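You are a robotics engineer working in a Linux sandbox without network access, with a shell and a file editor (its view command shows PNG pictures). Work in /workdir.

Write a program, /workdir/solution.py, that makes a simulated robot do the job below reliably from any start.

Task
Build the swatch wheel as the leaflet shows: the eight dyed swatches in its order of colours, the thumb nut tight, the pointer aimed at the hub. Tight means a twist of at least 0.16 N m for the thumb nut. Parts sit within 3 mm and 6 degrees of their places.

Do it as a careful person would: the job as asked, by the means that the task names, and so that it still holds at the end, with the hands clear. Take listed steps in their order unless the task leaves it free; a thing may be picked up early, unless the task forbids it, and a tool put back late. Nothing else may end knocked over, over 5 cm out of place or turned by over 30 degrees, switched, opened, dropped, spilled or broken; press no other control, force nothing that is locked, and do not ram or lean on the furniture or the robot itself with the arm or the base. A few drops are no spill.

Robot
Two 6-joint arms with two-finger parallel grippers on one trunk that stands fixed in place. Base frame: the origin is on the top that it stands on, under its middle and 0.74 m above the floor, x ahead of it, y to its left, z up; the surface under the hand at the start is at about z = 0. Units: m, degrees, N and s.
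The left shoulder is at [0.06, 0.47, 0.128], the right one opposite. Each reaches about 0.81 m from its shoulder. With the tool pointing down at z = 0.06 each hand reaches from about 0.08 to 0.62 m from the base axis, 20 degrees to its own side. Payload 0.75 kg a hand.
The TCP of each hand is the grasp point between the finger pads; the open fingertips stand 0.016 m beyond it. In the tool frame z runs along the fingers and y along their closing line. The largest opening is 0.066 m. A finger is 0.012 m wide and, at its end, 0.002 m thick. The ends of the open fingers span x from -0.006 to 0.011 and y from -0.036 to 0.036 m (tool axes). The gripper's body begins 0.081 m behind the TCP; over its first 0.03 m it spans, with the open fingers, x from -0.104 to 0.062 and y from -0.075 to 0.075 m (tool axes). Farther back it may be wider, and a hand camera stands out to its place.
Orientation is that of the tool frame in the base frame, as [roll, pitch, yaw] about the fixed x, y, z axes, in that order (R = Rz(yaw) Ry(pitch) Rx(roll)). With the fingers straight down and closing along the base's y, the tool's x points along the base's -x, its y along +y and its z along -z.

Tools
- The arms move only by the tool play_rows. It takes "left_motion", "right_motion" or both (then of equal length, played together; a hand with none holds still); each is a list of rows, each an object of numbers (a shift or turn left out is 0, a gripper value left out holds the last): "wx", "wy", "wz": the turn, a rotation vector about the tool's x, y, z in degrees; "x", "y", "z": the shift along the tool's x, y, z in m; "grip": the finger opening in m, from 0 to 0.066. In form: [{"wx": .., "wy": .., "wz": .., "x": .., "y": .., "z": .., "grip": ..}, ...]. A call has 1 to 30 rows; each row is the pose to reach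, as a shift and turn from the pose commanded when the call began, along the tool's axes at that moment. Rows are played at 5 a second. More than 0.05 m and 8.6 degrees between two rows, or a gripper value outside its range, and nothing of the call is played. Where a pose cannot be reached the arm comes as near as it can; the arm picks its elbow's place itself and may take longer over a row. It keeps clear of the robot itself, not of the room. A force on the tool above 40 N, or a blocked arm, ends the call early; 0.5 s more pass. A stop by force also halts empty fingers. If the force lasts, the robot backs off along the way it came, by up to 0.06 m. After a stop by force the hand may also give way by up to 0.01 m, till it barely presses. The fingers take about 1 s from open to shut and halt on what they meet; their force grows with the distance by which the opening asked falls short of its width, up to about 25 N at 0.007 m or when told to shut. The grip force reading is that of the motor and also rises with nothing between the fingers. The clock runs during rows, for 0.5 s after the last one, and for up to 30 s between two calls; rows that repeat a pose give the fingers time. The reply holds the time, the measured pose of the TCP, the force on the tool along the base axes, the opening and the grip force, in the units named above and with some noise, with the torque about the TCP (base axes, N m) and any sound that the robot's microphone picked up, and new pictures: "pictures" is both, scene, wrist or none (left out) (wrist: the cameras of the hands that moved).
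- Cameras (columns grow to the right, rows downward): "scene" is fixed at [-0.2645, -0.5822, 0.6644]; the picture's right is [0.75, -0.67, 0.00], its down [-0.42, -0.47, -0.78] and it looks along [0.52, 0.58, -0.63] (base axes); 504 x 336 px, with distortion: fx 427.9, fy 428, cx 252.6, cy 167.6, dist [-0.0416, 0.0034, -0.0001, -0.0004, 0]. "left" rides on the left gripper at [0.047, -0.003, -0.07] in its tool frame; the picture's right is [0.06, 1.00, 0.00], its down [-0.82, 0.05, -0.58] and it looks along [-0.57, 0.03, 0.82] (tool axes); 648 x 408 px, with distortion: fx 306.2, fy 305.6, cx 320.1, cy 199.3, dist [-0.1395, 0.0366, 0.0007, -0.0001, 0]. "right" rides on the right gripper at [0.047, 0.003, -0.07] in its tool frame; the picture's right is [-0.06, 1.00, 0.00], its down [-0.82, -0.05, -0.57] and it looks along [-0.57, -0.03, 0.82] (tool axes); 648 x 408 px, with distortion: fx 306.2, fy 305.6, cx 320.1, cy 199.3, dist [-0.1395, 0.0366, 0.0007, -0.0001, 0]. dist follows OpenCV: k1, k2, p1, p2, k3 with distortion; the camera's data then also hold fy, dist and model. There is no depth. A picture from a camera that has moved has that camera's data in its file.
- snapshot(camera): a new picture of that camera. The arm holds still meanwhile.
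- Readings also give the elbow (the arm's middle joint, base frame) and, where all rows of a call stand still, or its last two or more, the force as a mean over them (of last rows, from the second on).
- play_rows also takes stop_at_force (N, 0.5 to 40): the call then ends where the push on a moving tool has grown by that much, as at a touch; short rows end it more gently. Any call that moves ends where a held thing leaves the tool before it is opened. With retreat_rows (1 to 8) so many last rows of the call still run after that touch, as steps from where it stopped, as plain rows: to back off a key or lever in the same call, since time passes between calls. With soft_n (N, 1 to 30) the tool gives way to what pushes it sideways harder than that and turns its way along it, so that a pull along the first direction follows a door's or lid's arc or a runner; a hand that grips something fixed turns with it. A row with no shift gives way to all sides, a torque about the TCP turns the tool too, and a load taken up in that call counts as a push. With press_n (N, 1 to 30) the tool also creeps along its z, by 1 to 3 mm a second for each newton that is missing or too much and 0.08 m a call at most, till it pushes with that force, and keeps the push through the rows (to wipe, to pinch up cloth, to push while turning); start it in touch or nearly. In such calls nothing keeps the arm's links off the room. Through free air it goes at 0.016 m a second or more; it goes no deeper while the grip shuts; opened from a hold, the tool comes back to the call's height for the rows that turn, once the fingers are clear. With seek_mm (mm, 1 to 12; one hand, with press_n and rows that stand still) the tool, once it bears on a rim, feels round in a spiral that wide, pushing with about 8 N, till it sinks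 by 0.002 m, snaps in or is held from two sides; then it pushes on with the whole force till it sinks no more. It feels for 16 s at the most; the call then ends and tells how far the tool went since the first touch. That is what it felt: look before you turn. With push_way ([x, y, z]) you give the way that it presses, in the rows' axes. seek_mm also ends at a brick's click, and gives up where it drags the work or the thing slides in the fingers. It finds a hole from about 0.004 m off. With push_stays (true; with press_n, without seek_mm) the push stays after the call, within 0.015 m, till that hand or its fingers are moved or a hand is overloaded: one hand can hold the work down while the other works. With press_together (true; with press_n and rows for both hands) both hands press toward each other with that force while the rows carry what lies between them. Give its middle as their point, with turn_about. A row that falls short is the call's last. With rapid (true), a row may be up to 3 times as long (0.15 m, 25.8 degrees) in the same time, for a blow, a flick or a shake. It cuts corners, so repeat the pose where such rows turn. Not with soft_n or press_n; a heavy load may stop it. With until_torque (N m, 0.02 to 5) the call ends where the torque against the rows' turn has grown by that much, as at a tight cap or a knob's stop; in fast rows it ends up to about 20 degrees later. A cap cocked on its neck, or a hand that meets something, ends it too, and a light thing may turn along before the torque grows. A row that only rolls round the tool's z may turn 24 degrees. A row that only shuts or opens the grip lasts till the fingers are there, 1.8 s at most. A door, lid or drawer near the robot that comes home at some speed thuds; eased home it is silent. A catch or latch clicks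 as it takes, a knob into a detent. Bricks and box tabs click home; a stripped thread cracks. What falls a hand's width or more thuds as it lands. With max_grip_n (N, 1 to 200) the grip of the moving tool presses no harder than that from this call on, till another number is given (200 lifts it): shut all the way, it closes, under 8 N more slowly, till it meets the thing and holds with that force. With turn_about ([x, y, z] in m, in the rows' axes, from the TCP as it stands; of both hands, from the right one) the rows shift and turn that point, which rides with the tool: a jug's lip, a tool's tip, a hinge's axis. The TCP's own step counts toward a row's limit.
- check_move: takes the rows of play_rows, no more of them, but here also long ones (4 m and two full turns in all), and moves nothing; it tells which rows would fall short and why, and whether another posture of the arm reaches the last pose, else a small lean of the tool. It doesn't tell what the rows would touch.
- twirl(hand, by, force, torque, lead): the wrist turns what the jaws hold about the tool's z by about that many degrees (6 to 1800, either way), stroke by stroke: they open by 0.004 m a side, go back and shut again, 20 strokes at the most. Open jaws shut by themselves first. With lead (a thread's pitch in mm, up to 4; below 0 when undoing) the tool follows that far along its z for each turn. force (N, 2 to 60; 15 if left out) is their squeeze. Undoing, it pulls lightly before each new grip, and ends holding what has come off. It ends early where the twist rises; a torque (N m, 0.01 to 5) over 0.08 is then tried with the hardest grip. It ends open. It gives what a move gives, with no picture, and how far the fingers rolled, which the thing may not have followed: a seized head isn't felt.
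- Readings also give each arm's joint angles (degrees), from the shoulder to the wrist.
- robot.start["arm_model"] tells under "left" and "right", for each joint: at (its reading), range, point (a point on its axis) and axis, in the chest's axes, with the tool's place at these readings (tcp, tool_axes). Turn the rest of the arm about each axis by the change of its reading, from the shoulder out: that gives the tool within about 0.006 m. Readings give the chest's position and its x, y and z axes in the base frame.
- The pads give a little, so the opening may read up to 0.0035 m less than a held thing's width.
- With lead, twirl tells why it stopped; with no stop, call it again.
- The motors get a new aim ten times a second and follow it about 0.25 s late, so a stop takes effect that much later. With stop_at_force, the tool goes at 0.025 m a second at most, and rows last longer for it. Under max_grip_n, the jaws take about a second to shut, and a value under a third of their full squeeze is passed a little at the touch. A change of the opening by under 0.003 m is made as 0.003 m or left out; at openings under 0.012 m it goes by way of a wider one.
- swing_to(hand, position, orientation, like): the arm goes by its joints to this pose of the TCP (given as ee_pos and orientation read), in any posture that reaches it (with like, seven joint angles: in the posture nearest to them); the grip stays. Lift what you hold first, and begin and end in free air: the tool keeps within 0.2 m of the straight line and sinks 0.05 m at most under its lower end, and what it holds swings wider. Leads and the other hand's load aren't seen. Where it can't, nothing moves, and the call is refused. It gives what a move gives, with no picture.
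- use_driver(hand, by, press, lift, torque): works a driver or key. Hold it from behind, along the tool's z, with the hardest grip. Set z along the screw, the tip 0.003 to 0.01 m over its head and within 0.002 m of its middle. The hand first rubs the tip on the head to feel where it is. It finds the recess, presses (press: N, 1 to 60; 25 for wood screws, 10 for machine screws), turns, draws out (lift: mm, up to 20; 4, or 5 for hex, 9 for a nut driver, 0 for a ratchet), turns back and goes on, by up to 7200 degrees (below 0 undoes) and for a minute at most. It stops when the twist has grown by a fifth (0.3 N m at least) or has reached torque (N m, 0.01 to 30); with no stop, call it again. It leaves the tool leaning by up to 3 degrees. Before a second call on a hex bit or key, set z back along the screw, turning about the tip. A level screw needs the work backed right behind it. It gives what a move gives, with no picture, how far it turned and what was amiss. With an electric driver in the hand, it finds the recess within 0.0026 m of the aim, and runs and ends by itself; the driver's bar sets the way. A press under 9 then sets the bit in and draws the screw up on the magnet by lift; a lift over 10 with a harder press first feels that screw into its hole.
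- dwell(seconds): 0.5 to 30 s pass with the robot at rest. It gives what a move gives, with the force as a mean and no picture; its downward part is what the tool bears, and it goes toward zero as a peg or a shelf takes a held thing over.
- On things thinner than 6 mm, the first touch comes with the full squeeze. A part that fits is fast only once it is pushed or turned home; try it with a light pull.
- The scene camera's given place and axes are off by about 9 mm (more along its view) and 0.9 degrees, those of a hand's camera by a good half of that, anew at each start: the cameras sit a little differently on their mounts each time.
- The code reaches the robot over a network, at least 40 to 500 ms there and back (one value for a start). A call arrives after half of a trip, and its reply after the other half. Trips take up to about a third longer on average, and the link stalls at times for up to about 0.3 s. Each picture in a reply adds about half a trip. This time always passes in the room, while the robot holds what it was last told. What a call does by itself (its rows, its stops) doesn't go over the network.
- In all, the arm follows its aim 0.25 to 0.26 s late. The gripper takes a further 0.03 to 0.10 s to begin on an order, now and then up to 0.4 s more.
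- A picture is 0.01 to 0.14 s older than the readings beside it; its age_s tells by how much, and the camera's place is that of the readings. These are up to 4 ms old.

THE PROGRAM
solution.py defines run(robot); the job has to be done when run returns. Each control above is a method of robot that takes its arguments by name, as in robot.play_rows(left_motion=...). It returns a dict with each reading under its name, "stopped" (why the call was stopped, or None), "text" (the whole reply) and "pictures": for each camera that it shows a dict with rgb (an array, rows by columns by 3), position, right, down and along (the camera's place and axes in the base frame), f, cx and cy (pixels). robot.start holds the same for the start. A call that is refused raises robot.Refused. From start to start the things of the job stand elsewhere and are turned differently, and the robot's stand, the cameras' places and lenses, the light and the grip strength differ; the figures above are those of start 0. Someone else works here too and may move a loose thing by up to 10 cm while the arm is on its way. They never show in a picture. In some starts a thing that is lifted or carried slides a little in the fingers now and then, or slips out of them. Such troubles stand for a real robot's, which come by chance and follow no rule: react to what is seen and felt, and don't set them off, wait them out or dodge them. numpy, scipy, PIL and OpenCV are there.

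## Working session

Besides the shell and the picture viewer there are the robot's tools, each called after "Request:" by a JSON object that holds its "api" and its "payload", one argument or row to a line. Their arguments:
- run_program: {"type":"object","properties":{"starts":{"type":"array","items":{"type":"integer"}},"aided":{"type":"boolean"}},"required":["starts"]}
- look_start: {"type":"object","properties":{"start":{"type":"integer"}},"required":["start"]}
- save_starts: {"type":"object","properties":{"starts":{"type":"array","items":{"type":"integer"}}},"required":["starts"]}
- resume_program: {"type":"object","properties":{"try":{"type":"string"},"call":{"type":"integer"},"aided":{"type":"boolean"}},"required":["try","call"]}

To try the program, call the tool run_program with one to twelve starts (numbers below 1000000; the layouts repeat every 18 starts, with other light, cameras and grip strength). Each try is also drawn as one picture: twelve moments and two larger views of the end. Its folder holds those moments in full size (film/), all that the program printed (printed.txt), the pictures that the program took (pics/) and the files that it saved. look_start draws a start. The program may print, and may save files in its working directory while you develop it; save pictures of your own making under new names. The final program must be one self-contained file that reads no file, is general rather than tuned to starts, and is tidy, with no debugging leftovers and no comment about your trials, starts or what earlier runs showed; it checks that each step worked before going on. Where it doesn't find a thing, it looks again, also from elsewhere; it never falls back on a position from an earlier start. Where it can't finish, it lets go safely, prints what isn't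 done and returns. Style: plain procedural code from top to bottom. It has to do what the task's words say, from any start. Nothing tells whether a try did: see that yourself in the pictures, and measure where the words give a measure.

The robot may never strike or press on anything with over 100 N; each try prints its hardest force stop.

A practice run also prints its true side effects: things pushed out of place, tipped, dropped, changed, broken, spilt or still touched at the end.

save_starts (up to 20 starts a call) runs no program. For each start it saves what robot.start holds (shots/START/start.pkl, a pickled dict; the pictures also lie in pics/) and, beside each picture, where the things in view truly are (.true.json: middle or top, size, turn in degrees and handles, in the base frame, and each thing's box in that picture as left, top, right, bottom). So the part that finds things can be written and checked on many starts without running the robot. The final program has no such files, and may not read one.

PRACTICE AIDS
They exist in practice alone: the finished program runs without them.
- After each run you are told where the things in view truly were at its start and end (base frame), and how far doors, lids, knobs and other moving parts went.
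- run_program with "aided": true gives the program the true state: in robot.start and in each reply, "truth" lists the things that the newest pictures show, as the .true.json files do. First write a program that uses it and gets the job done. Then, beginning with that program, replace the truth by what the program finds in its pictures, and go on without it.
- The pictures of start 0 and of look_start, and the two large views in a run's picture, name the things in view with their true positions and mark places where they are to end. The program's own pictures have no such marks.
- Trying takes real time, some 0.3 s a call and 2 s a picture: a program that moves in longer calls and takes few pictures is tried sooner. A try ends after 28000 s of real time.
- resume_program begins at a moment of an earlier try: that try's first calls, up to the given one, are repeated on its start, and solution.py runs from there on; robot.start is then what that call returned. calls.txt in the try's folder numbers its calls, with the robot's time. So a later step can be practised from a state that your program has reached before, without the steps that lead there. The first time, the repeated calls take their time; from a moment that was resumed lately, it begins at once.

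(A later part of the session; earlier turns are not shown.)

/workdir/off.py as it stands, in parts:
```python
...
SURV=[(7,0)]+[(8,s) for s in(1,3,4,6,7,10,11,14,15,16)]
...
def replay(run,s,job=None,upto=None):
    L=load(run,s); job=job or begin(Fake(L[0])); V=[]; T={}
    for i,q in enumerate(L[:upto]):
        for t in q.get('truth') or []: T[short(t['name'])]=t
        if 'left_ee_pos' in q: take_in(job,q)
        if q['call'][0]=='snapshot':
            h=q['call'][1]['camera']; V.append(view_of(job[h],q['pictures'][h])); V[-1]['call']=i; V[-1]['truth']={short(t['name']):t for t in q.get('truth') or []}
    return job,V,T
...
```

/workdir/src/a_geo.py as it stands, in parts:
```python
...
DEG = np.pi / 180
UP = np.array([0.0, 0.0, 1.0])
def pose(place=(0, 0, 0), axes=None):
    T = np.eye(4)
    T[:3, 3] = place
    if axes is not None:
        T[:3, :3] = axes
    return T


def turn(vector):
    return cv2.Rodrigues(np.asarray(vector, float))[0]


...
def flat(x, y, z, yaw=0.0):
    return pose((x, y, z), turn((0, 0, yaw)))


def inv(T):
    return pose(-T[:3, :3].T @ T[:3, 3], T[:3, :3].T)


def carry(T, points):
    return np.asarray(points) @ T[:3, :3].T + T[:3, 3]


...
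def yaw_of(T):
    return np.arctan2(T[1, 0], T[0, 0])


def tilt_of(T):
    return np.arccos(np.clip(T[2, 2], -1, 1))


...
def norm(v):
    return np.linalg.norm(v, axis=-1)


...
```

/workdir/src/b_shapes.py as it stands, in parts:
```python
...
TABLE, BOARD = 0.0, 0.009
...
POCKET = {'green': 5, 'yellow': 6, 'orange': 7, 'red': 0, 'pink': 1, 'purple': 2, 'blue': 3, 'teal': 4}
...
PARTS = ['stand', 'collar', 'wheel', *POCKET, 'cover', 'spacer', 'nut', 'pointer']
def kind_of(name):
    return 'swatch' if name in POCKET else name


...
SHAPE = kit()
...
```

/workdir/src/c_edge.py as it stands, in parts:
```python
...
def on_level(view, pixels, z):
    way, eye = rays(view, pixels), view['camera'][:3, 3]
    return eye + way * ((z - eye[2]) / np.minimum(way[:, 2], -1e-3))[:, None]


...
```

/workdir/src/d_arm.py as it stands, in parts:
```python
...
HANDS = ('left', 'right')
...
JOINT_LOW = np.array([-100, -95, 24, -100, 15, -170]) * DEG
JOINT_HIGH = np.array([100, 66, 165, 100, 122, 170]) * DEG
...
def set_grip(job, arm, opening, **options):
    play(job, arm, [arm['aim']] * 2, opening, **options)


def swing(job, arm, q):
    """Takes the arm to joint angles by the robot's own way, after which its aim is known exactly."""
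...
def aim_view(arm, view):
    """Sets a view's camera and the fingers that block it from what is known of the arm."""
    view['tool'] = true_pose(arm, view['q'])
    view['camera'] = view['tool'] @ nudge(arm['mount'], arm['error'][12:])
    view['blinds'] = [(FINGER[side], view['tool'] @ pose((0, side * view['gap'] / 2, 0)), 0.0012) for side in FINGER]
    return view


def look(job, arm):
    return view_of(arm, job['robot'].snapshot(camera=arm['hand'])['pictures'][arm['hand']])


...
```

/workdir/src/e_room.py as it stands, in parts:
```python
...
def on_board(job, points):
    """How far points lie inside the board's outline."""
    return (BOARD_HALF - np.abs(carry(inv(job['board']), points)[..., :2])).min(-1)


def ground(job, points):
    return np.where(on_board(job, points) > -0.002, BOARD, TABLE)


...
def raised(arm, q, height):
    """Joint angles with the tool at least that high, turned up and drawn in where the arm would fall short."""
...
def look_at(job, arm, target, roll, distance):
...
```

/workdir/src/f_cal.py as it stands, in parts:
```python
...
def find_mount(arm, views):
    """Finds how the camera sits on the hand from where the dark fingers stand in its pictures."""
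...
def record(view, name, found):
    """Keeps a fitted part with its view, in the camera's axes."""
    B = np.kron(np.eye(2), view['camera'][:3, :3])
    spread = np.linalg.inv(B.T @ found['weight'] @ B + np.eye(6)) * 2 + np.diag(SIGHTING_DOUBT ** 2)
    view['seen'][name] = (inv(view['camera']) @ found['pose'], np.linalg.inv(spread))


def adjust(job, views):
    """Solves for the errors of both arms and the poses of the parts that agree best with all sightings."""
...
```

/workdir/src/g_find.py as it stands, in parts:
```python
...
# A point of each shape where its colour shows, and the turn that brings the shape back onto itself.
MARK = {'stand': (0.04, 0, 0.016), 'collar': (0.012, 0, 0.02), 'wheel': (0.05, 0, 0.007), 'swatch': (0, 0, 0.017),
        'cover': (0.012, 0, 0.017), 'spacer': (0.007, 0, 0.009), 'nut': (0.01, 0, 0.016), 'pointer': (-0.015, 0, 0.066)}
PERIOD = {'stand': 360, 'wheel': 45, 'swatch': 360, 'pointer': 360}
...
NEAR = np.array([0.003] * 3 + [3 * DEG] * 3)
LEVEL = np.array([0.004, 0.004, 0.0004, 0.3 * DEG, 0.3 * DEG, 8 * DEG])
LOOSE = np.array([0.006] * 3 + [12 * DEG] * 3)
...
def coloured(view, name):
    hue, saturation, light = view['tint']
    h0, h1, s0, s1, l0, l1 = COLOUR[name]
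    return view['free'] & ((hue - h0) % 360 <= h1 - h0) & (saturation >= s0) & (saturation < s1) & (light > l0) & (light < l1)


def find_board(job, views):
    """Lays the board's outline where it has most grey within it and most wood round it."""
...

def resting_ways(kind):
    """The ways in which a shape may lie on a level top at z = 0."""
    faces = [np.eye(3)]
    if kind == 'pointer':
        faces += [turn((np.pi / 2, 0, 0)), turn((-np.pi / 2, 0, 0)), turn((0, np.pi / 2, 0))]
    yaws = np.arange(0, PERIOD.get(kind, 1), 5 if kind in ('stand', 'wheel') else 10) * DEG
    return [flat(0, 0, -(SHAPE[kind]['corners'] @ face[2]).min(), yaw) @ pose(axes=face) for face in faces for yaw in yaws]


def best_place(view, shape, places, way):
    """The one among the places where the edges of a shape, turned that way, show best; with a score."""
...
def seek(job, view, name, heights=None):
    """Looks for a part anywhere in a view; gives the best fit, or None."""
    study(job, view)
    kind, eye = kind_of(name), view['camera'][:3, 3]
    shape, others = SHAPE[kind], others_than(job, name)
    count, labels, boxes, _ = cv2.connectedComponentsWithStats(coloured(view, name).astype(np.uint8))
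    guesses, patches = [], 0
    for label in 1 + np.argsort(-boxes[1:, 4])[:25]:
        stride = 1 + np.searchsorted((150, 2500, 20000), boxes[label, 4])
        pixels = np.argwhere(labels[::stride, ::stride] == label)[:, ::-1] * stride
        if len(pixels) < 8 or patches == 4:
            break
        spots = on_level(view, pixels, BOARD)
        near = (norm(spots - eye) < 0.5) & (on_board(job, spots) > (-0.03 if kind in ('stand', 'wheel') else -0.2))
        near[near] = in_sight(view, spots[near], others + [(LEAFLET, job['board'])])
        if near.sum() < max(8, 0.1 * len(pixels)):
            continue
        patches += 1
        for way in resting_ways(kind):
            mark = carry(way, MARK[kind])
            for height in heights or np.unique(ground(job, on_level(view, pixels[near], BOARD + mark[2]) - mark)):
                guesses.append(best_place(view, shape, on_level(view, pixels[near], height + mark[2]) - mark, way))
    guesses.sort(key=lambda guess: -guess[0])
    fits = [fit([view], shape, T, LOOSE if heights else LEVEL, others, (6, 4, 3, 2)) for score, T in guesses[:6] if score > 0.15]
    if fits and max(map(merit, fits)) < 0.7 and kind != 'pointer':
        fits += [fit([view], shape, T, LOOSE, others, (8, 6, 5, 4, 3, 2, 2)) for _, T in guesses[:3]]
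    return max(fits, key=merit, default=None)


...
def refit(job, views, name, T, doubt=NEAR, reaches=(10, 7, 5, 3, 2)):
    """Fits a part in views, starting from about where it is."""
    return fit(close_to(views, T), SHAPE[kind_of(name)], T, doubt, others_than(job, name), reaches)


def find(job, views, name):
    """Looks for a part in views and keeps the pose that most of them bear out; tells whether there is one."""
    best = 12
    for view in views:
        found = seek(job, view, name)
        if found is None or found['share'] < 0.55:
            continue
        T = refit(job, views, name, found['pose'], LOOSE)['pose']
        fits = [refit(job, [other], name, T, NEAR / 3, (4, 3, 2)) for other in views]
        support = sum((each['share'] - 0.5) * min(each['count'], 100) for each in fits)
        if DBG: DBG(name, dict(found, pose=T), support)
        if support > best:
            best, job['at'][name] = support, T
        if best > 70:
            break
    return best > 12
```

View /workdir/tmp/a.png

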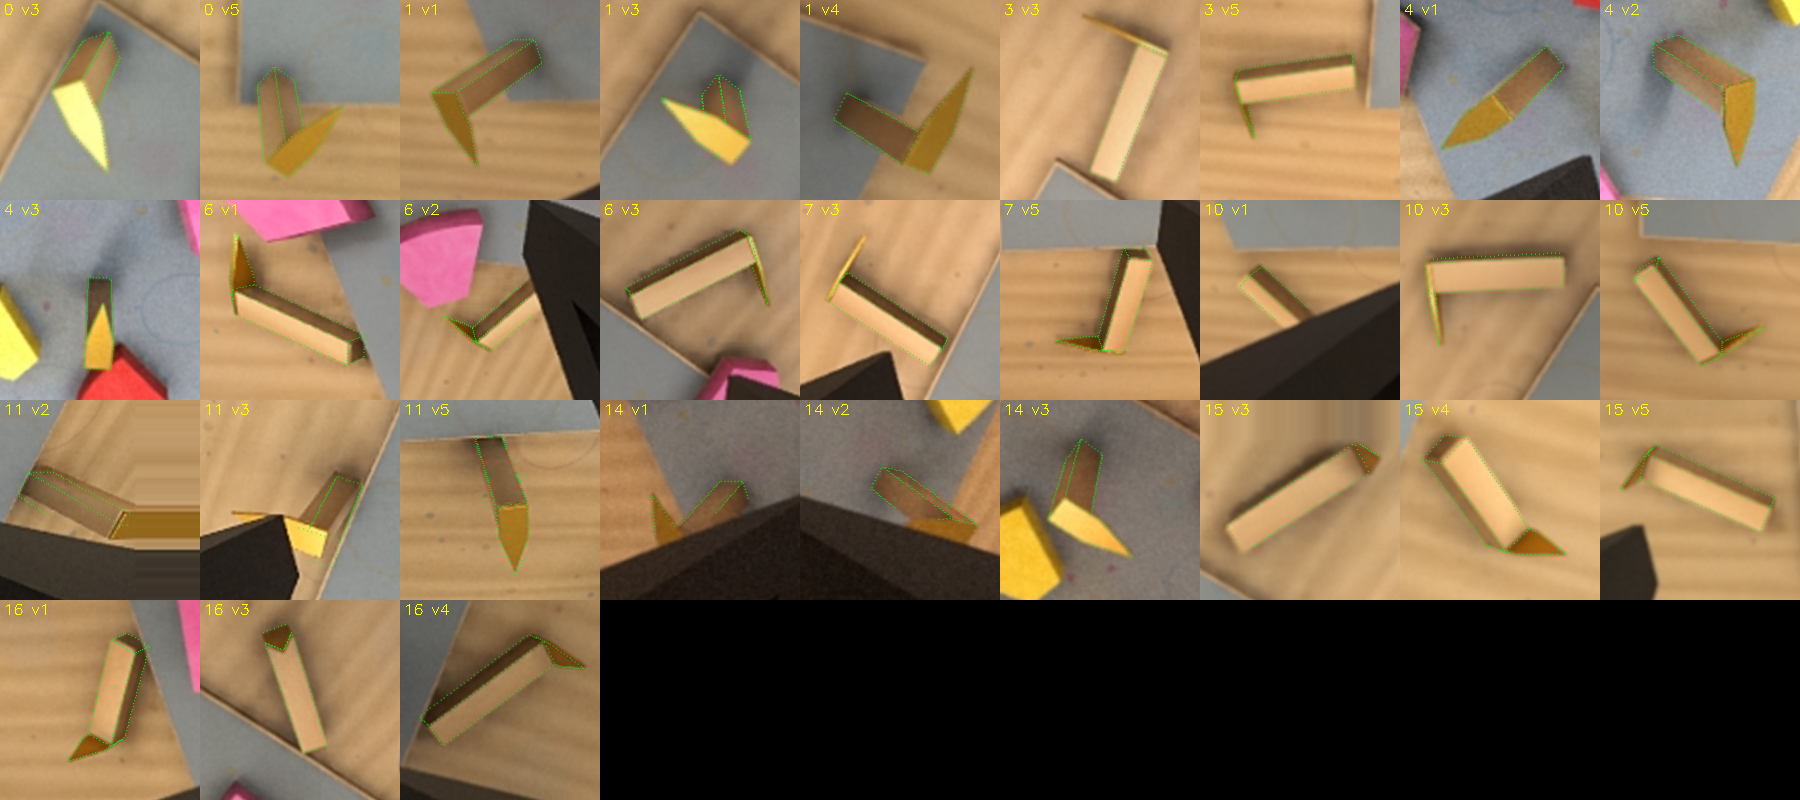

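```bash
cd /workdir && python3 - <<'E'
s=open('src/g_find.py').read()
s=s.replace("""            for height in heights or np.unique(ground(job, on_level(view, pixels[near], BOARD + mark[2]) - mark)):
                guesses.append(best_place(view, shape, on_level(view, pixels[near], height + mark[2]) - mark, way))
""","""            for height in heights or (BOARD, TABLE):
                places = on_level(view, pixels[near], height + mark[2]) - mark
                inward = on_board(job, carry(way, (0, 0, 0.03)) + places)
                places = places if heights else places[inward > -0.02 if height == BOARD else inward < 0.01]
                if len(places):
                    guesses.append(best_place(view, shape, places, way))
""")
s=s.replace("""    count, labels, boxes, _ = cv2.connectedComponentsWithStats(coloured(view, name).astype(np.uint8))
""","""    mask = coloured(view, name)
    if kind == 'stand':
        mask = cv2.GaussianBlur(mask + 0.6 * ~view['free'], (0, 0), 25) > 0.75
    _, labels, boxes, _ = cv2.connectedComponentsWithStats(mask.astype(np.uint8))
""")
s=s.replace("MARK = {'stand': (0.04, 0, 0.016)","MARK = {'stand': (0, 0, 0.016)")
s=s.replace("""def resting_ways(kind):
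    \"\"\"The ways in which a shape may lie on a level top at z = 0.\"\"\"
    faces = [np.eye(3)]
    if kind == 'pointer':
        faces += [turn((np.pi / 2, 0, 0)), turn((-np.pi / 2, 0, 0)), turn((0, np.pi / 2, 0))]
    yaws = np.arange(0, PERIOD.get(kind, 1), 5 if kind in ('stand', 'wheel') else 10) * DEG
    return [flat(0, 0, -(SHAPE[kind]['corners'] @ face[2]).min(), yaw) @ pose(axes=face) for face in faces for yaw in yaws]
""","""def faces_of(kind):
    \"\"\"A pose for each face on which a shape may rest on a level top at z = 0.\"\"\"
    turns = [(0, 0, 0)] + [(np.pi / 2, 0, 0), (-np.pi / 2, 0, 0), (0, np.pi / 2, 0)] * (kind == 'pointer')
    return [pose(-(SHAPE[kind]['corners'] @ turn(vector)[2]).min() * UP, turn(vector)) for vector in turns]


def resting_ways(kind):
    yaws = np.arange(0, PERIOD.get(kind, 1), 5 if kind == 'wheel' else 10) * DEG
    return [flat(0, 0, 0, yaw) @ face for face in faces_of(kind) for yaw in yaws]


def levelled(name, T):
    \"\"\"The pose flat on the board or the table that is close to T, or None.\"\"\"
    for face in faces_of(kind_of(name)):
        base = T @ inv(face)
        middle = SHAPE[kind_of(name)]['corners'].mean(0)
        for height in (BOARD, TABLE):
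            level = flat(0, 0, height, yaw_of(base)) @ face
            shift = carry(T, middle) - carry(level, middle)
            if tilt_of(base) < (3 if name == 'wheel' else 6) * DEG and abs(shift[2]) < 0.004:
                return flat(*shift[:2], 0) @ level
    return None
""")
s=s.replace("""def find(job, views, name):""","""def locate(job, views, name, T, doubt=NEAR):
    \"\"\"Fits a loose part, as lying flat where it seems to.\"\"\"
    found = refit(job, views, name, T, doubt)
    level = levelled(name, found['pose'])
    return found if level is None else refit(job, views, name, level, LEVEL, (4, 3, 2))


def find(job, views, name):""")
s=s.replace("T = refit(job, views, name, found['pose'], LOOSE)['pose']","T = locate(job, views, name, found['pose'], LOOSE)['pose']")
open('src/g_find.py','w').write(s)
E
cat > src/h_survey.py <<'E'
# ---------------------------------------------------------------- the first look round

# For each hand: the wrist's roll and the distance of its looks at the stand; a spot, a roll and a distance for the rest.
STAND_LOOKS = {'left': [(100, 0.26), (-110, 0.26), (155, 0.24)], 'right': [(80, 0.28), (-80, 0.28)]}
FIELD_LOOKS = {'left': [((0.3, 0.42), 20, 0.34), ((0.28, 0.36), -120, 0.3), ((0.18, 0.17), -60, 0.32),
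                        ((0.44, 0.1), 40, 0.3), ((0.22, 0.04), -30, 0.32)],
               'right': [((0.22, -0.13), 30, 0.32), ((0.44, -0.14), -40, 0.32), ((0.22, -0.34), -120, 0.32),
                         ((0.44, -0.36), 110, 0.32), ((0.34, -0.24), 155, 0.3), ((0.45, -0.38), -10, 0.3)]}


class Trouble(Exception):
    """A step that cannot be done."""


def sight_stand(job, view):
    """Seeks the stand in a view of an arm whose errors are not yet known."""
    found = seek(job, view, 'stand', heights=(BOARD - 0.018, BOARD, BOARD + 0.018))
    if found is None or found['share'] < 0.55 or found['count'] < 120:
        return False
    record(view, 'stand', found)
    if found['weight'][5, 5] > job.get('stand turn', 0):
        job['at']['stand'], job['stand turn'] = found['pose'], found['weight'][5, 5]
    return True


def tour(job, arm):
    """Takes an arm round the stand and its half of the field; gives the pictures."""
    views = []
    for shift in (0, 0.12, -0.12, 0.24, -0.24):
        middle = job['at'].get('stand', job['board'])[:3, 3] + (0, shift, 0.02)
        view = look_at(job, arm, middle, 0, 0.3)
        if view is None:
            continue
        if 'mount found' not in arm:
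            arm['finger views'] = []
            for opening in (0.036, 0.014):
                set_grip(job, arm, opening)
                arm['finger views'].append(look(job, arm))
            find_mount(arm, [view] + arm['finger views'])
        views.append(aim_view(arm, view))
        if sight_stand(job, view):
            break
    else:
        raise Trouble('the stand is not in sight')
    for roll, distance in STAND_LOOKS[arm['hand']]:
        view = look_at(job, arm, job['at']['stand'][:3, 3] + 0.02 * UP, roll * DEG, distance)
        if view is not None:
            sight_stand(job, view)
            views.append(view)
    views += [look_at(job, arm, (*spot, 0.02), roll * DEG, distance) for spot, roll, distance in FIELD_LOOKS[arm['hand']]]
    return [view for view in views if view is not None]


def calibrate(job, views):
    """Finds the arms' errors, the board and the parts from the pictures of both tours."""
    for hand in HANDS:
        find_mount(job[hand], job[hand].pop('finger views') + [view for view in views if view['hand'] == hand])
    adjust(job, views)
    find_board(job, views)
    for names in (PARTS[2:-3], [], PARTS[1:]):
        for name in names:
            if name not in job['at']:
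                find(job, sorted(views, key=lambda view: (view['hand'] == 'left') == (name in POCKET or name == 'pointer')), name)
        for view in views:
            view['seen'] = {}
            for name, T in job['at'].items():
                found = refit(job, [view], name, T, NEAR / 2, (7, 4, 3, 2))
                if found['share'] > 0.55 and found['count'] > 30 and name != 'pointer':
                    record(view, name, found)
        job['level'] = {name for name, T in job['at'].items() if tilt_of(T) < 3 * DEG and abs(T[2, 3] - BOARD) < 0.003}
        adjust(job, views)
    find_board(job, views)
    for name, T in job['at'].items():
        job['at'][name] = locate(job, views, name, T)['pose']


def survey(job):
    for hand in HANDS:
        swing(job, job[hand], raised(job[hand], np.clip(job[hand]['q'], JOINT_LOW, JOINT_HIGH), 0.24))
    calibrate(job, [view for hand in HANDS for view in tour(job, job[hand])])


E
cat >> off.py <<'E'
def compare(job,T):
    names=[n for n in job['at']]; mid=lambda n:(SHAPE[kind_of(n)]['corners'].min(0)+SHAPE[kind_of(n)]['corners'].max(0))/2
    X=np.array([T[n]['centre'] for n in names]); Y=np.array([carry(job['at'][n],mid(n)) for n in names]); x,y=(X-X.mean(0))[:,:2],(Y-Y.mean(0))[:,:2]
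    a=np.arctan2((x[:,0]*y[:,1]-x[:,1]*y[:,0]).sum(),(x*y).sum()); G=flat(*Y.mean(0)[:2],0,a)@flat(*-X.mean(0)[:2],0)
    E=(Y-carry(G,X))*1e3; tl=np.array([tilt_of(job['at'][n])/DEG-T[n]['tilt'] for n in names])
    return f"rms {np.sqrt((E**2).mean(0))} missing {[n for n in PARTS if n not in names]} "+' '.join(f'{n}{e}t{t:.0f}' for n,e,t in zip(names,E,tl) if norm(e)>1.8 or abs(t)>2)
E
cat > t6.py <<'E'
exec(open('off.py').read())
for run,s in SURV[int(sys.argv[1])::2]:
    job,V,T=replay(run,s); t=time.time(); ok=[]
    for h in HANDS:
        W=[v for v in V if v['hand']==h]; job[h]['finger views']=W[1:3]; find_mount(job[h],W[:3])
        for v in W: aim_view(job[h],v)
        for v in [W[0]]+W[3:3+len(STAND_LOOKS[h])]: ok.append(int(sight_stand(job,v)))
    t1=time.time(); calibrate(job,[v for v in V if v['gap']>.06]); print(s,ok,f'{t1-t:.0f}s {time.time()-t1:.0f}s',compare(job,T),flush=True)
E
export OMP_NUM_THREADS=1 OPENBLAS_NUM_THREADS=1; python3 t6.py 0 > tmp/o0.txt 2>&1 & timeout 550 python3 t6.py 1 > tmp/o1.txt 2>&1; wait; cat tmp/o0.txt tmp/o1.txt
```

```text
0 [1, 1, 1, 1, 1, 1, 1] 10s 23s rms [0.27 0.21 0.71] missing [] spacer[ 0.61 -0.21 -1.79]t31
3 [1, 1, 1, 1, 1, 1, 1] 10s 23s rms [0.2  0.19 0.49] missing [] 
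6 [1, 1, 1, 1, 1, 1, 1] 9s 24s rms [0.22 0.28 0.48] missing [] 
10 [1, 1, 1, 1, 1, 1, 1] 10s 23s rms [0.34 0.23 0.45] missing [] 
14 [1, 1, 1, 1, 1, 1, 1] 10s 23s rms [0.4  0.17 0.75] missing [] spacer[ 1.33  0.03 -2.34]t33
16 [1, 1, 1, 1, 1, 1, 1] 9s 21s rms [0.24 0.22 0.53] missing [] 
1 [1, 1, 1, 1, 1, 1, 1] 10s 30s rms [0.2  0.17 0.49] missing [] 
4 [1, 1, 1, 1, 1, 1, 1] 9s 22s rms [0.24 0.28 0.52] missing [] 
7 [1, 1, 1, 1, 1, 1, 1] 10s 27s rms [0.33 0.34 0.62] missing [] spacer[ 0.84 -0.25 -1.71]t34
11 [1, 1, 1, 1, 1, 1, 1] 10s 23s rms [0.16 0.22 0.44] missing ['pointer'] 
15 [1, 1, 1, 1, 1, 1, 1] 10s 23s rms [0.2  0.3  0.59] missing [] spacer[ 0.15  0.1  -0.84]t12
```

```bash
cd /workdir && ls && cat build.sh && wc -l src/*.py *.py
```

```text
__pycache__
ba0.py
ba1.py
build.sh
dev.py
devlib.py
exp.py
fing.py
fing2.py
kin0.py
kin1.py
kin2.py
ld.py
mont.py
off.py
pics
runs
shape0.py
shots
solution.py
src
start0
t1.py
t2.py
t3.py
t4.py
t5.py
t6.py
tmp
x1.py
#!/bin/bash
cd /workdir
if [ -z "$1" ]; then cat src/*.py > solution.py; else cat src/*.py dev.py "$1" > solution.py; fi
python3 -m py_compile solution.py
    74 src/a_geo.py
   127 src/b_shapes.py
   145 src/c_edge.py
   205 src/d_arm.py
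   122 src/e_room.py
    91 src/f_cal.py
   194 src/g_find.py
    82 src/h_survey.py
    82 ba0.py
    40 ba1.py
    41 dev.py
    52 devlib.py
    29 exp.py
    25 fing.py
    47 fing2.py
    33 kin0.py
    17 kin1.py
    38 kin2.py
    29 ld.py
    15 mont.py
    43 off.py
    53 shape0.py
   723 solution.py
     8 t1.py
    36 t2.py
    29 t3.py
    10 t4.py
    15 t5.py
     8 t6.py
    16 x1.py
  2429 total
```

```bash
cd /workdir && cat src/a_geo.py src/b_shapes.py src/c_edge.py
```

```text
import cv2
import numpy as np
from scipy.optimize import least_squares
from scipy.spatial import ConvexHull
from scipy.spatial.transform import Rotation

# ---------------------------------------------------------------- poses (4 x 4, metres, radians)

DEG = np.pi / 180
UP = np.array([0.0, 0.0, 1.0])


def pose(place=(0, 0, 0), axes=None):
    T = np.eye(4)
    T[:3, 3] = place
    if axes is not None:
        T[:3, :3] = axes
    return T


def turn(vector):
    return cv2.Rodrigues(np.asarray(vector, float))[0]


def turn_of(axes):
    return Rotation.from_matrix(axes[:3, :3]).as_rotvec()


def flat(x, y, z, yaw=0.0):
    return pose((x, y, z), turn((0, 0, yaw)))


def inv(T):
    return pose(-T[:3, :3].T @ T[:3, 3], T[:3, :3].T)


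def carry(T, points):
    return np.asarray(points) @ T[:3, :3].T + T[:3, 3]


def nudge(T, step):
    """Shifts a pose by step[:3] and turns it about its own origin by step[3:], in outer axes."""
    return pose(T[:3, 3] + step[:3], turn(step[3:]) @ T[:3, :3])


def offset(T, origin):
    """The step that nudges origin to T."""
    return np.r_[T[:3, 3] - origin[:3, 3], turn_of(T[:3, :3] @ origin[:3, :3].T)]


def yaw_of(T):
    return np.arctan2(T[1, 0], T[0, 0])


def tilt_of(T):
    return np.arccos(np.clip(T[2, 2], -1, 1))


def wrap(angle, period=2 * np.pi):
    return (angle + period / 2) % period - period / 2


def norm(v):
    return np.linalg.norm(v, axis=-1)


def unit(v):
    return v / (norm(v)[..., None] + 1e-12)


def heading(angle):
    return np.stack([np.cos(angle), np.sin(angle), np.zeros_like(angle)], -1)


# ---------------------------------------------------------------- the kit

TABLE, BOARD = 0.0, 0.009
POCKET_RADIUS, SOCKET_RADIUS, AXLE_TOP = 0.063, 0.118, 0.097
# Pockets counter-clockwise from the pointer, as the leaflet shows from above, in the order of its steps 4 and 5.
POCKET = {'green': 5, 'yellow': 6, 'orange': 7, 'red': 0, 'pink': 1, 'purple': 2, 'blue': 3, 'teal': 4}
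# Height of each part's underside over that of the stand, once it is in its place.
SEAT = {'collar': 0.016, 'wheel': 0.036, 'swatch': 0.043, 'cover': 0.061, 'spacer': 0.079, 'nut': 0.089,
        'pointer': 0.004}
PARTS = ['stand', 'collar', 'wheel', *POCKET, 'cover', 'spacer', 'nut', 'pointer']


def kind_of(name):
    return 'swatch' if name in POCKET else name


def circle(radius, corners=48, phase=0.0):
    return heading(phase + np.arange(corners) * 2 * np.pi / corners)[:, :2] * radius


def box(x0, x1, half):
    return np.array([(x0, -half), (x1, -half), (x1, half), (x0, half)])


def wedge(inner, outer, margin):
    """An eighth of a disc with a flat inner end, its sides set in by the margin."""
    corner = inner * np.tan(np.pi / 8) - margin / np.cos(np.pi / 8)
    end = np.pi / 8 - np.arcsin(margin / outer)
    return np.r_[[(inner, -corner)], heading(np.linspace(-end, end, 9))[:, :2] * outer, [(inner, corner)]]


def edge(a, b, left, right, faces, smooth=False, step=0.003):
    """Rows of (point, tangent, normals and numbers of the faces left and right, seen only as a contour)."""
    a, b = np.asarray(a, float), np.asarray(b, float)
    count = max(1, round(float(norm(b - a)) / step))
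    points = a + (b - a) * ((np.arange(count) + 0.5) / count)[:, None]
    return np.c_[points, np.tile(np.r_[unit(b - a), left, right, faces, smooth], (count, 1))]


def prism(outline, z0, z1, top, side, step=0.003):
    """The edges of an upright prism; a face numbered -1 is not sought."""
    ahead = np.roll(outline, -1, 0)
    out = np.cross(np.c_[unit(ahead - outline), np.zeros(len(outline))], UP)
    smooth = (out * np.roll(out, 1, 0)).sum(1) > 0.95
    sides = np.where(side < 0, side, side + 10 * np.cumsum(~smooth))
    rows = []
    for i, (a, b) in enumerate(zip(outline, ahead)):
        rows.append(edge((*a, z1), (*b, z1), UP, out[i], (top, sides[i]), step=step))
        if side >= 0:
            rows.append(edge((*a, z0), (*a, z1), out[i - 1], out[i], (sides[i - 1], sides[i]), smooth[i], step))
            rows.append(edge((*b, z0), (*a, z0), -UP, out[i], (9, sides[i]), step=step))
    return np.vstack(rows)


def recess(outline, z, top, step=0.003):
    return prism(outline[::-1], z, z, top, -1, step)


def hull(points):
    return np.unique(ConvexHull(points).equations.round(7), axis=0)


def shape_of(edges, blocks):
    """A shape: its edges, and upright blocks (outline, bottom, top) that fill it."""
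    corners = [np.array([(*p, z) for p in outline for z in (z0, z1)]) for outline, z0, z1 in blocks]
    every, edges = np.vstack(corners), np.vstack(edges)
    rough = edges[np.unique((edges[:, :3] / 0.004).round(), axis=0, return_index=True)[1], :3]
    return {'edges': edges, 'rough': np.r_[rough, every], 'solids': [hull(c) for c in corners], 'corners': every,
            'radius': norm(every[:, :2]).max(), 'height': every[:, 2].max()}


def ring(radius, height, bore):
    return shape_of([prism(circle(radius), 0, height, 0, 1), recess(circle(bore, 24), height, 0)],
                    [(circle(radius, 24), 0, height)])


def kit():
    socket = box(0.1022, 0.1339, 0.0159)
    axle = prism(circle(0.005, 32), 0.026, 0.081, -1, 4)
    pockets = [wedge(0.0349, 0.0909, 0.001) @ turn((0, 0, k * np.pi / 4))[:2, :2] for k in range(8)]
    swatch = wedge(0.0359, 0.0897, 0.0023) - (POCKET_RADIUS, 0)
    post = box(-0.007, 0.007, 0.007)
    blade = np.array([(7, -7), (7, 7), (-12, 7), (-35, 0.4), (-35, -0.4), (-12, -7)]) * 0.001
    return {
        'stand': shape_of(
            [prism(circle(0.070, 96), 0, 0.0118, 7, 1), prism(circle(0.066, 96), 0, 0.0159, 0, -1),
             prism(socket, 0, 0.0256, 2, 3), recess(box(0.1095, 0.1265, 0.0085), 0.0256, 2), axle[axle[:, 14] > 0],
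             edge((0.072, -0.0159, 0.0117), (0.102, -0.0159, 0.0117), UP, (0, -1, 0), (6, 3)),
             edge((0.102, 0.0159, 0.0117), (0.072, 0.0159, 0.0117), UP, (0, 1, 0), (6, 3))],
            [(circle(0.070), 0, 0.0118), (circle(0.066, 24), 0, 0.0159), (socket, 0, 0.0256),
             (box(0, 0.1339, 0.0159), 0, 0.0117), (circle(0.005, 8), 0, AXLE_TOP)]),
        'collar': ring(0.020, 0.0197, 0.0053),
        'wheel': shape_of(
            [prism(circle(0.098, 96), 0, 0.0118, 0, 1), prism(circle(0.0158), 0.0068, 0.025, 2, 3),
             recess(circle(0.0055, 24), 0.025, 2), recess(circle(0.0337, 8, np.pi / 8), 0.0118, 0, 0.005),
             *[recess(pocket, 0.0118, 0, 0.005) for pocket in pockets]],
            [(circle(0.098), 0, 0.0118), (circle(0.0158, 16), 0, 0.025)]),
        'swatch': shape_of([prism(swatch, 0, 0.0172, 0, 1)], [(swatch, 0, 0.0172)]),
        'cover': shape_of(
            [prism(circle(0.0429, 72), 0, 0.0047, 0, 1), prism(circle(0.0177), 0.0047, 0.0173, 2, 3),
             recess(circle(0.0054, 24), 0.0173, 2)],
            [(circle(0.0429, 24), 0, 0.0047), (circle(0.0177, 24), 0, 0.0173)]),
        'spacer': ring(0.011, 0.0092, 0.0054),
        'nut': ring(0.0157, 0.0164, 0.0044),
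        'pointer': shape_of(
            [prism(post, 0, 0.065, -1, 1, 0.002), prism(blade, 0.065, 0.0665, 0, -1, 0.002),
             *[edge((*b, 0.065), (*a, 0.065), -UP, UP * 0, (2, -1), step=0.002) for a, b in zip(blade[1:], np.roll(blade, -1, 0)[1:])]],
            [(post, 0, 0.065), (blade, 0.065, 0.0665)]),
    }


def finger(side):
    """The finger on one side of the tool, with its inner face at y = 0."""
    tip = np.array([(-1.05, 0, 15.65), (8.93, 0, 15.65), (8.93, 1.62, 15.65), (-1.05, 1.62, 15.65)])
    root = np.array([(-12.05, 3.02, -15), (15.04, 3.02, -15), (15.04, 15.11, -15), (-12.05, 15.11, -15)])
    bulge = np.array([(x, y, z) for x in (-15, 30) for y in (4, 40) for z in (-42, -70)])
    tip, root, bulge = (part[::side] * (0.001, 0.001 * side, 0.001) for part in (tip, root, bulge))
    out = [unit(np.cross(tip[(i + 1) % 4] - tip[i], tip[i] - root[i])) for i in range(4)]
    edges = [edge(tip[i], tip[(i + 1) % 4], UP, out[i], (0, 0), True, 0.001) for i in range(4)]
    edges += [edge(root[i], tip[i], out[i - 1], out[i], (0, 0), True, 0.002) for i in range(4)]
    return {'edges': np.vstack(edges), 'solids': [hull(np.r_[tip, tip + 2.7 * (root - tip)]), hull(bulge)]}


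SHAPE = kit()
FINGER = {side: finger(side) for side in (1, -1)}


# ---------------------------------------------------------------- fitting shapes to pictures

def project(view, points):
    """Pixels of points that are given in the camera's axes."""
    k1, k2, p1, p2, k3 = view['dist']
    z = np.maximum(points[..., 2], 1e-3)
    x, y = points[..., 0] / z, points[..., 1] / z
    r2 = np.minimum(x * x + y * y, 3.0)
    k = 1 + r2 * (k1 + r2 * (k2 + r2 * k3))
    return np.stack([(x * k + 2 * p1 * x * y + p2 * (r2 + 2 * x * x)) * view['f'] + view['cx'],
                     (y * k + 2 * p2 * x * y + p1 * (r2 + 2 * y * y)) * view['fy'] + view['cy']], -1)


def rays(view, pixels):
    """Directions in the base frame in which pixels look."""
    lens = np.array([[view['f'], 0, view['cx']], [0, view['fy'], view['cy']], [0, 0, 1]])
    xy = cv2.undistortPoints(np.asarray(pixels, float).reshape(-1, 1, 2), lens, view['dist'])[:, 0]
    return np.c_[xy, np.ones(len(xy))] @ view['camera'][:3, :3].T


def on_level(view, pixels, z):
    way, eye = rays(view, pixels), view['camera'][:3, 3]
    return eye + way * ((z - eye[2]) / np.minimum(way[:, 2], -1e-3))[:, None]


def inside(view, pixels, margin=3):
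    rows, columns = view['rgb'].shape[:2]
    return ((pixels > margin) & (pixels < (columns - 1 - margin, rows - 1 - margin))).all(-1)


def sample(image, pixels):
    grid = np.asarray(pixels, np.float32)
    out = cv2.remap(image, grid.reshape(len(grid), -1, 2), None, cv2.INTER_LINEAR,
                    borderMode=cv2.BORDER_REPLICATE)
    return out.reshape(grid.shape[:-1] + image.shape[2:])


def hidden(points, eye, planes, grow):
    """Which points have a convex solid, grown by that much, between them and the eye."""
    depth = points @ planes[:, :3].T + planes[:, 3] - grow
    rate = (eye - points) @ planes[:, :3].T
    t = -depth / np.where(np.abs(rate) < 1e-12, 1e-12, rate)
    enter = np.where(rate < 0, t, 0).max(1)
    leave = np.where(rate >= 0, t, 1).min(1)
    return np.maximum(enter, 0) < np.minimum(leave, 1)


def in_sight(view, points, others):
    """Which points (base frame) lie in the picture and behind neither a finger nor one of the others."""
    local = carry(inv(view['camera']), points)
    seen = (local[:, 2] > 0.02) & inside(view, project(view, local), view.get('margin', 3))
    for shape, T, grow in view['blinds'] + [(shape, T, 0.001) for shape, T in others]:
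        back = inv(T)
        eye, near = carry(back, view['camera'][:3, 3]), carry(back, points)
        for planes in shape['solids']:
            seen[seen] = ~hidden(near[seen], eye, planes, grow)
    return seen


def visible_edges(view, shape, T, others):
    """Rows of (point, tangent, way into the face that is seen, number of that face, row in the shape)."""
    rows = shape['edges']
    eye = carry(inv(T), view['camera'][:3, 3])
    point, tangent, left, right = rows[:, 0:3], rows[:, 3:6], rows[:, 6:9], rows[:, 9:12]
    sight = unit(eye - point)
    on_left, on_right = (sight * left).sum(1), (sight * right).sum(1)
    smooth = rows[:, 14] > 0
    take_left = np.where(smooth, on_left > 0, on_left > 0.12)
    use = np.where(smooth, on_left * on_right < 0, take_left | (on_right > 0.12))
    use &= np.abs((sight * tangent).sum(1)) < 0.95
    for planes in shape['solids']:
        use[use] = ~hidden(point[use], eye, planes, -0.0003)
    use[use] = in_sight(view, carry(T, point[use]), others)
    inward = np.where(take_left[:, None], np.cross(left, tangent), np.cross(tangent, right))
    face = np.where(take_left, rows[:, 12], rows[:, 13])
    return np.c_[point, tangent, inward, face, np.arange(len(rows))][use & (face >= 0)]


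def edge_pixels(view, edges, T):
    """Where the edges fall in the picture, and their normals there, pointing away from the face."""
    M = inv(view['camera']) @ T
    at = project(view, carry(M, edges[:, :3]))
    along = unit(project(view, carry(M, edges[:, :3] + 1e-4 * edges[:, 3:6])) - at)
    normal = along[:, ::-1] * (1, -1)
    into = project(view, carry(M, edges[:, :3] + 1e-4 * edges[:, 6:9])) - at
    return at, normal * np.where((normal * into).sum(1) > 0, -1, 1)[:, None]


def match_edges(view, edges, T, reach):
    """Seeks each edge within reach pixels, where the colour of its face ends. Gives pixel, normal, contrast."""
    at, normal = edge_pixels(view, edges, T)
    steps = np.arange(-reach - 3, reach + 3.01, 0.5)
    line = at[:, None] + steps[:, None] * normal[:, None]
    side = (normal[:, ::-1] * (1, -1))[:, None]
    colour = (sample(view['soft'], line + side) + sample(view['soft'], line) + sample(view['soft'], line - side)) / 3
    within = sample(view['soft'], at - normal * min(2 + reach / 3, 5))
    own = np.zeros_like(within)
    for face in np.unique(edges[:, 9]):
        own[edges[:, 9] == face] = np.median(within[edges[:, 9] == face], 0)
    change = colour[:, 4:] - colour[:, :-4]
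    strength = norm(change)
    leaving = norm(colour[:, 8:] - own[:, None]) - norm(colour[:, :-8] - own[:, None]) > 0
    middle, before, after = strength[:, 2:-2], strength[:, 1:-3], strength[:, 3:-1]
    steps = steps[4:-4]
    score = np.sqrt(middle) * (leaving & (middle >= before) & (middle >= after)) * np.exp(-(steps / reach) ** 2)
    best, row = score.argmax(1), np.arange(len(at))
    a, b, c = before[row, best], middle[row, best], after[row, best]
    shift = steps[best] + 0.5 * np.clip(0.5 * (a - c) / np.minimum(a - 2 * b + c, -1e-6), -0.5, 0.5)
    return at + shift[:, None] * normal, normal, np.where(score[row, best] > 0, b, 0)


def edge_errors(view, points, T, pixels, normal):
    """Distances in pixels from the points to their edges, and how these change with a nudge of T."""
    back = inv(view['camera'])
    world = carry(T, points)
    local = carry(back, world)
    at = project(view, local)
    slope = np.stack([((project(view, local + 1e-5 * axis) - at) * normal).sum(1) / 1e-5
                      for axis in back[:3, :3].T], 1)
    return ((at - pixels) * normal).sum(1), np.c_[slope, np.cross(world - T[:3, 3], slope)]


def fit(views, shape, guess, doubt, others=(), reaches=(10, 7, 5, 3, 2)):
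    """Moves a shape from a guess, known to within doubt (a sigma for each part of a nudge), onto its edges.

    Gives its pose, the share of its edges in sight that were found, their count, and what they tell of the pose.
    """
    T, prior = guess, np.diag(np.asarray(doubt, float) ** -2)
    for reach in reaches:
        sights = [(view, visible_edges(view, shape, T, others)) for view in views]
        matches = [(view, edges[:, :3], *match_edges(view, edges, T, reach)) for view, edges in sights if len(edges) > 11]
        if not matches:
            return {'pose': T, 'share': 0.0, 'count': 0, 'weight': np.zeros((6, 6))}
        contrast = np.concatenate([match[4] for match in matches])
        # Shadow blurs the edges on which a thing stands.
        trust = np.clip((contrast - 4) / 20, 0, 1) * np.concatenate([np.where(m[1][:, 2] < 1e-4, 0.4, 1) for m in matches])
        for _ in range(3):
            errors = [edge_errors(view, points, T, pixels, normal) for view, points, pixels, normal, _ in matches]
            error, slope = map(np.concatenate, zip(*errors))
            weighed = slope.T * trust / (1 + (4 * error / reach) ** 2)
            T = nudge(T, -np.linalg.solve(weighed @ slope + prior, weighed @ error + prior @ offset(T, guess)))
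    found = (np.abs(error) < 1.2) * np.clip((contrast - 4) / 8, 0, 1)
    return {'pose': T, 'share': found.mean(), 'count': len(found), 'weight': weighed @ slope}
```

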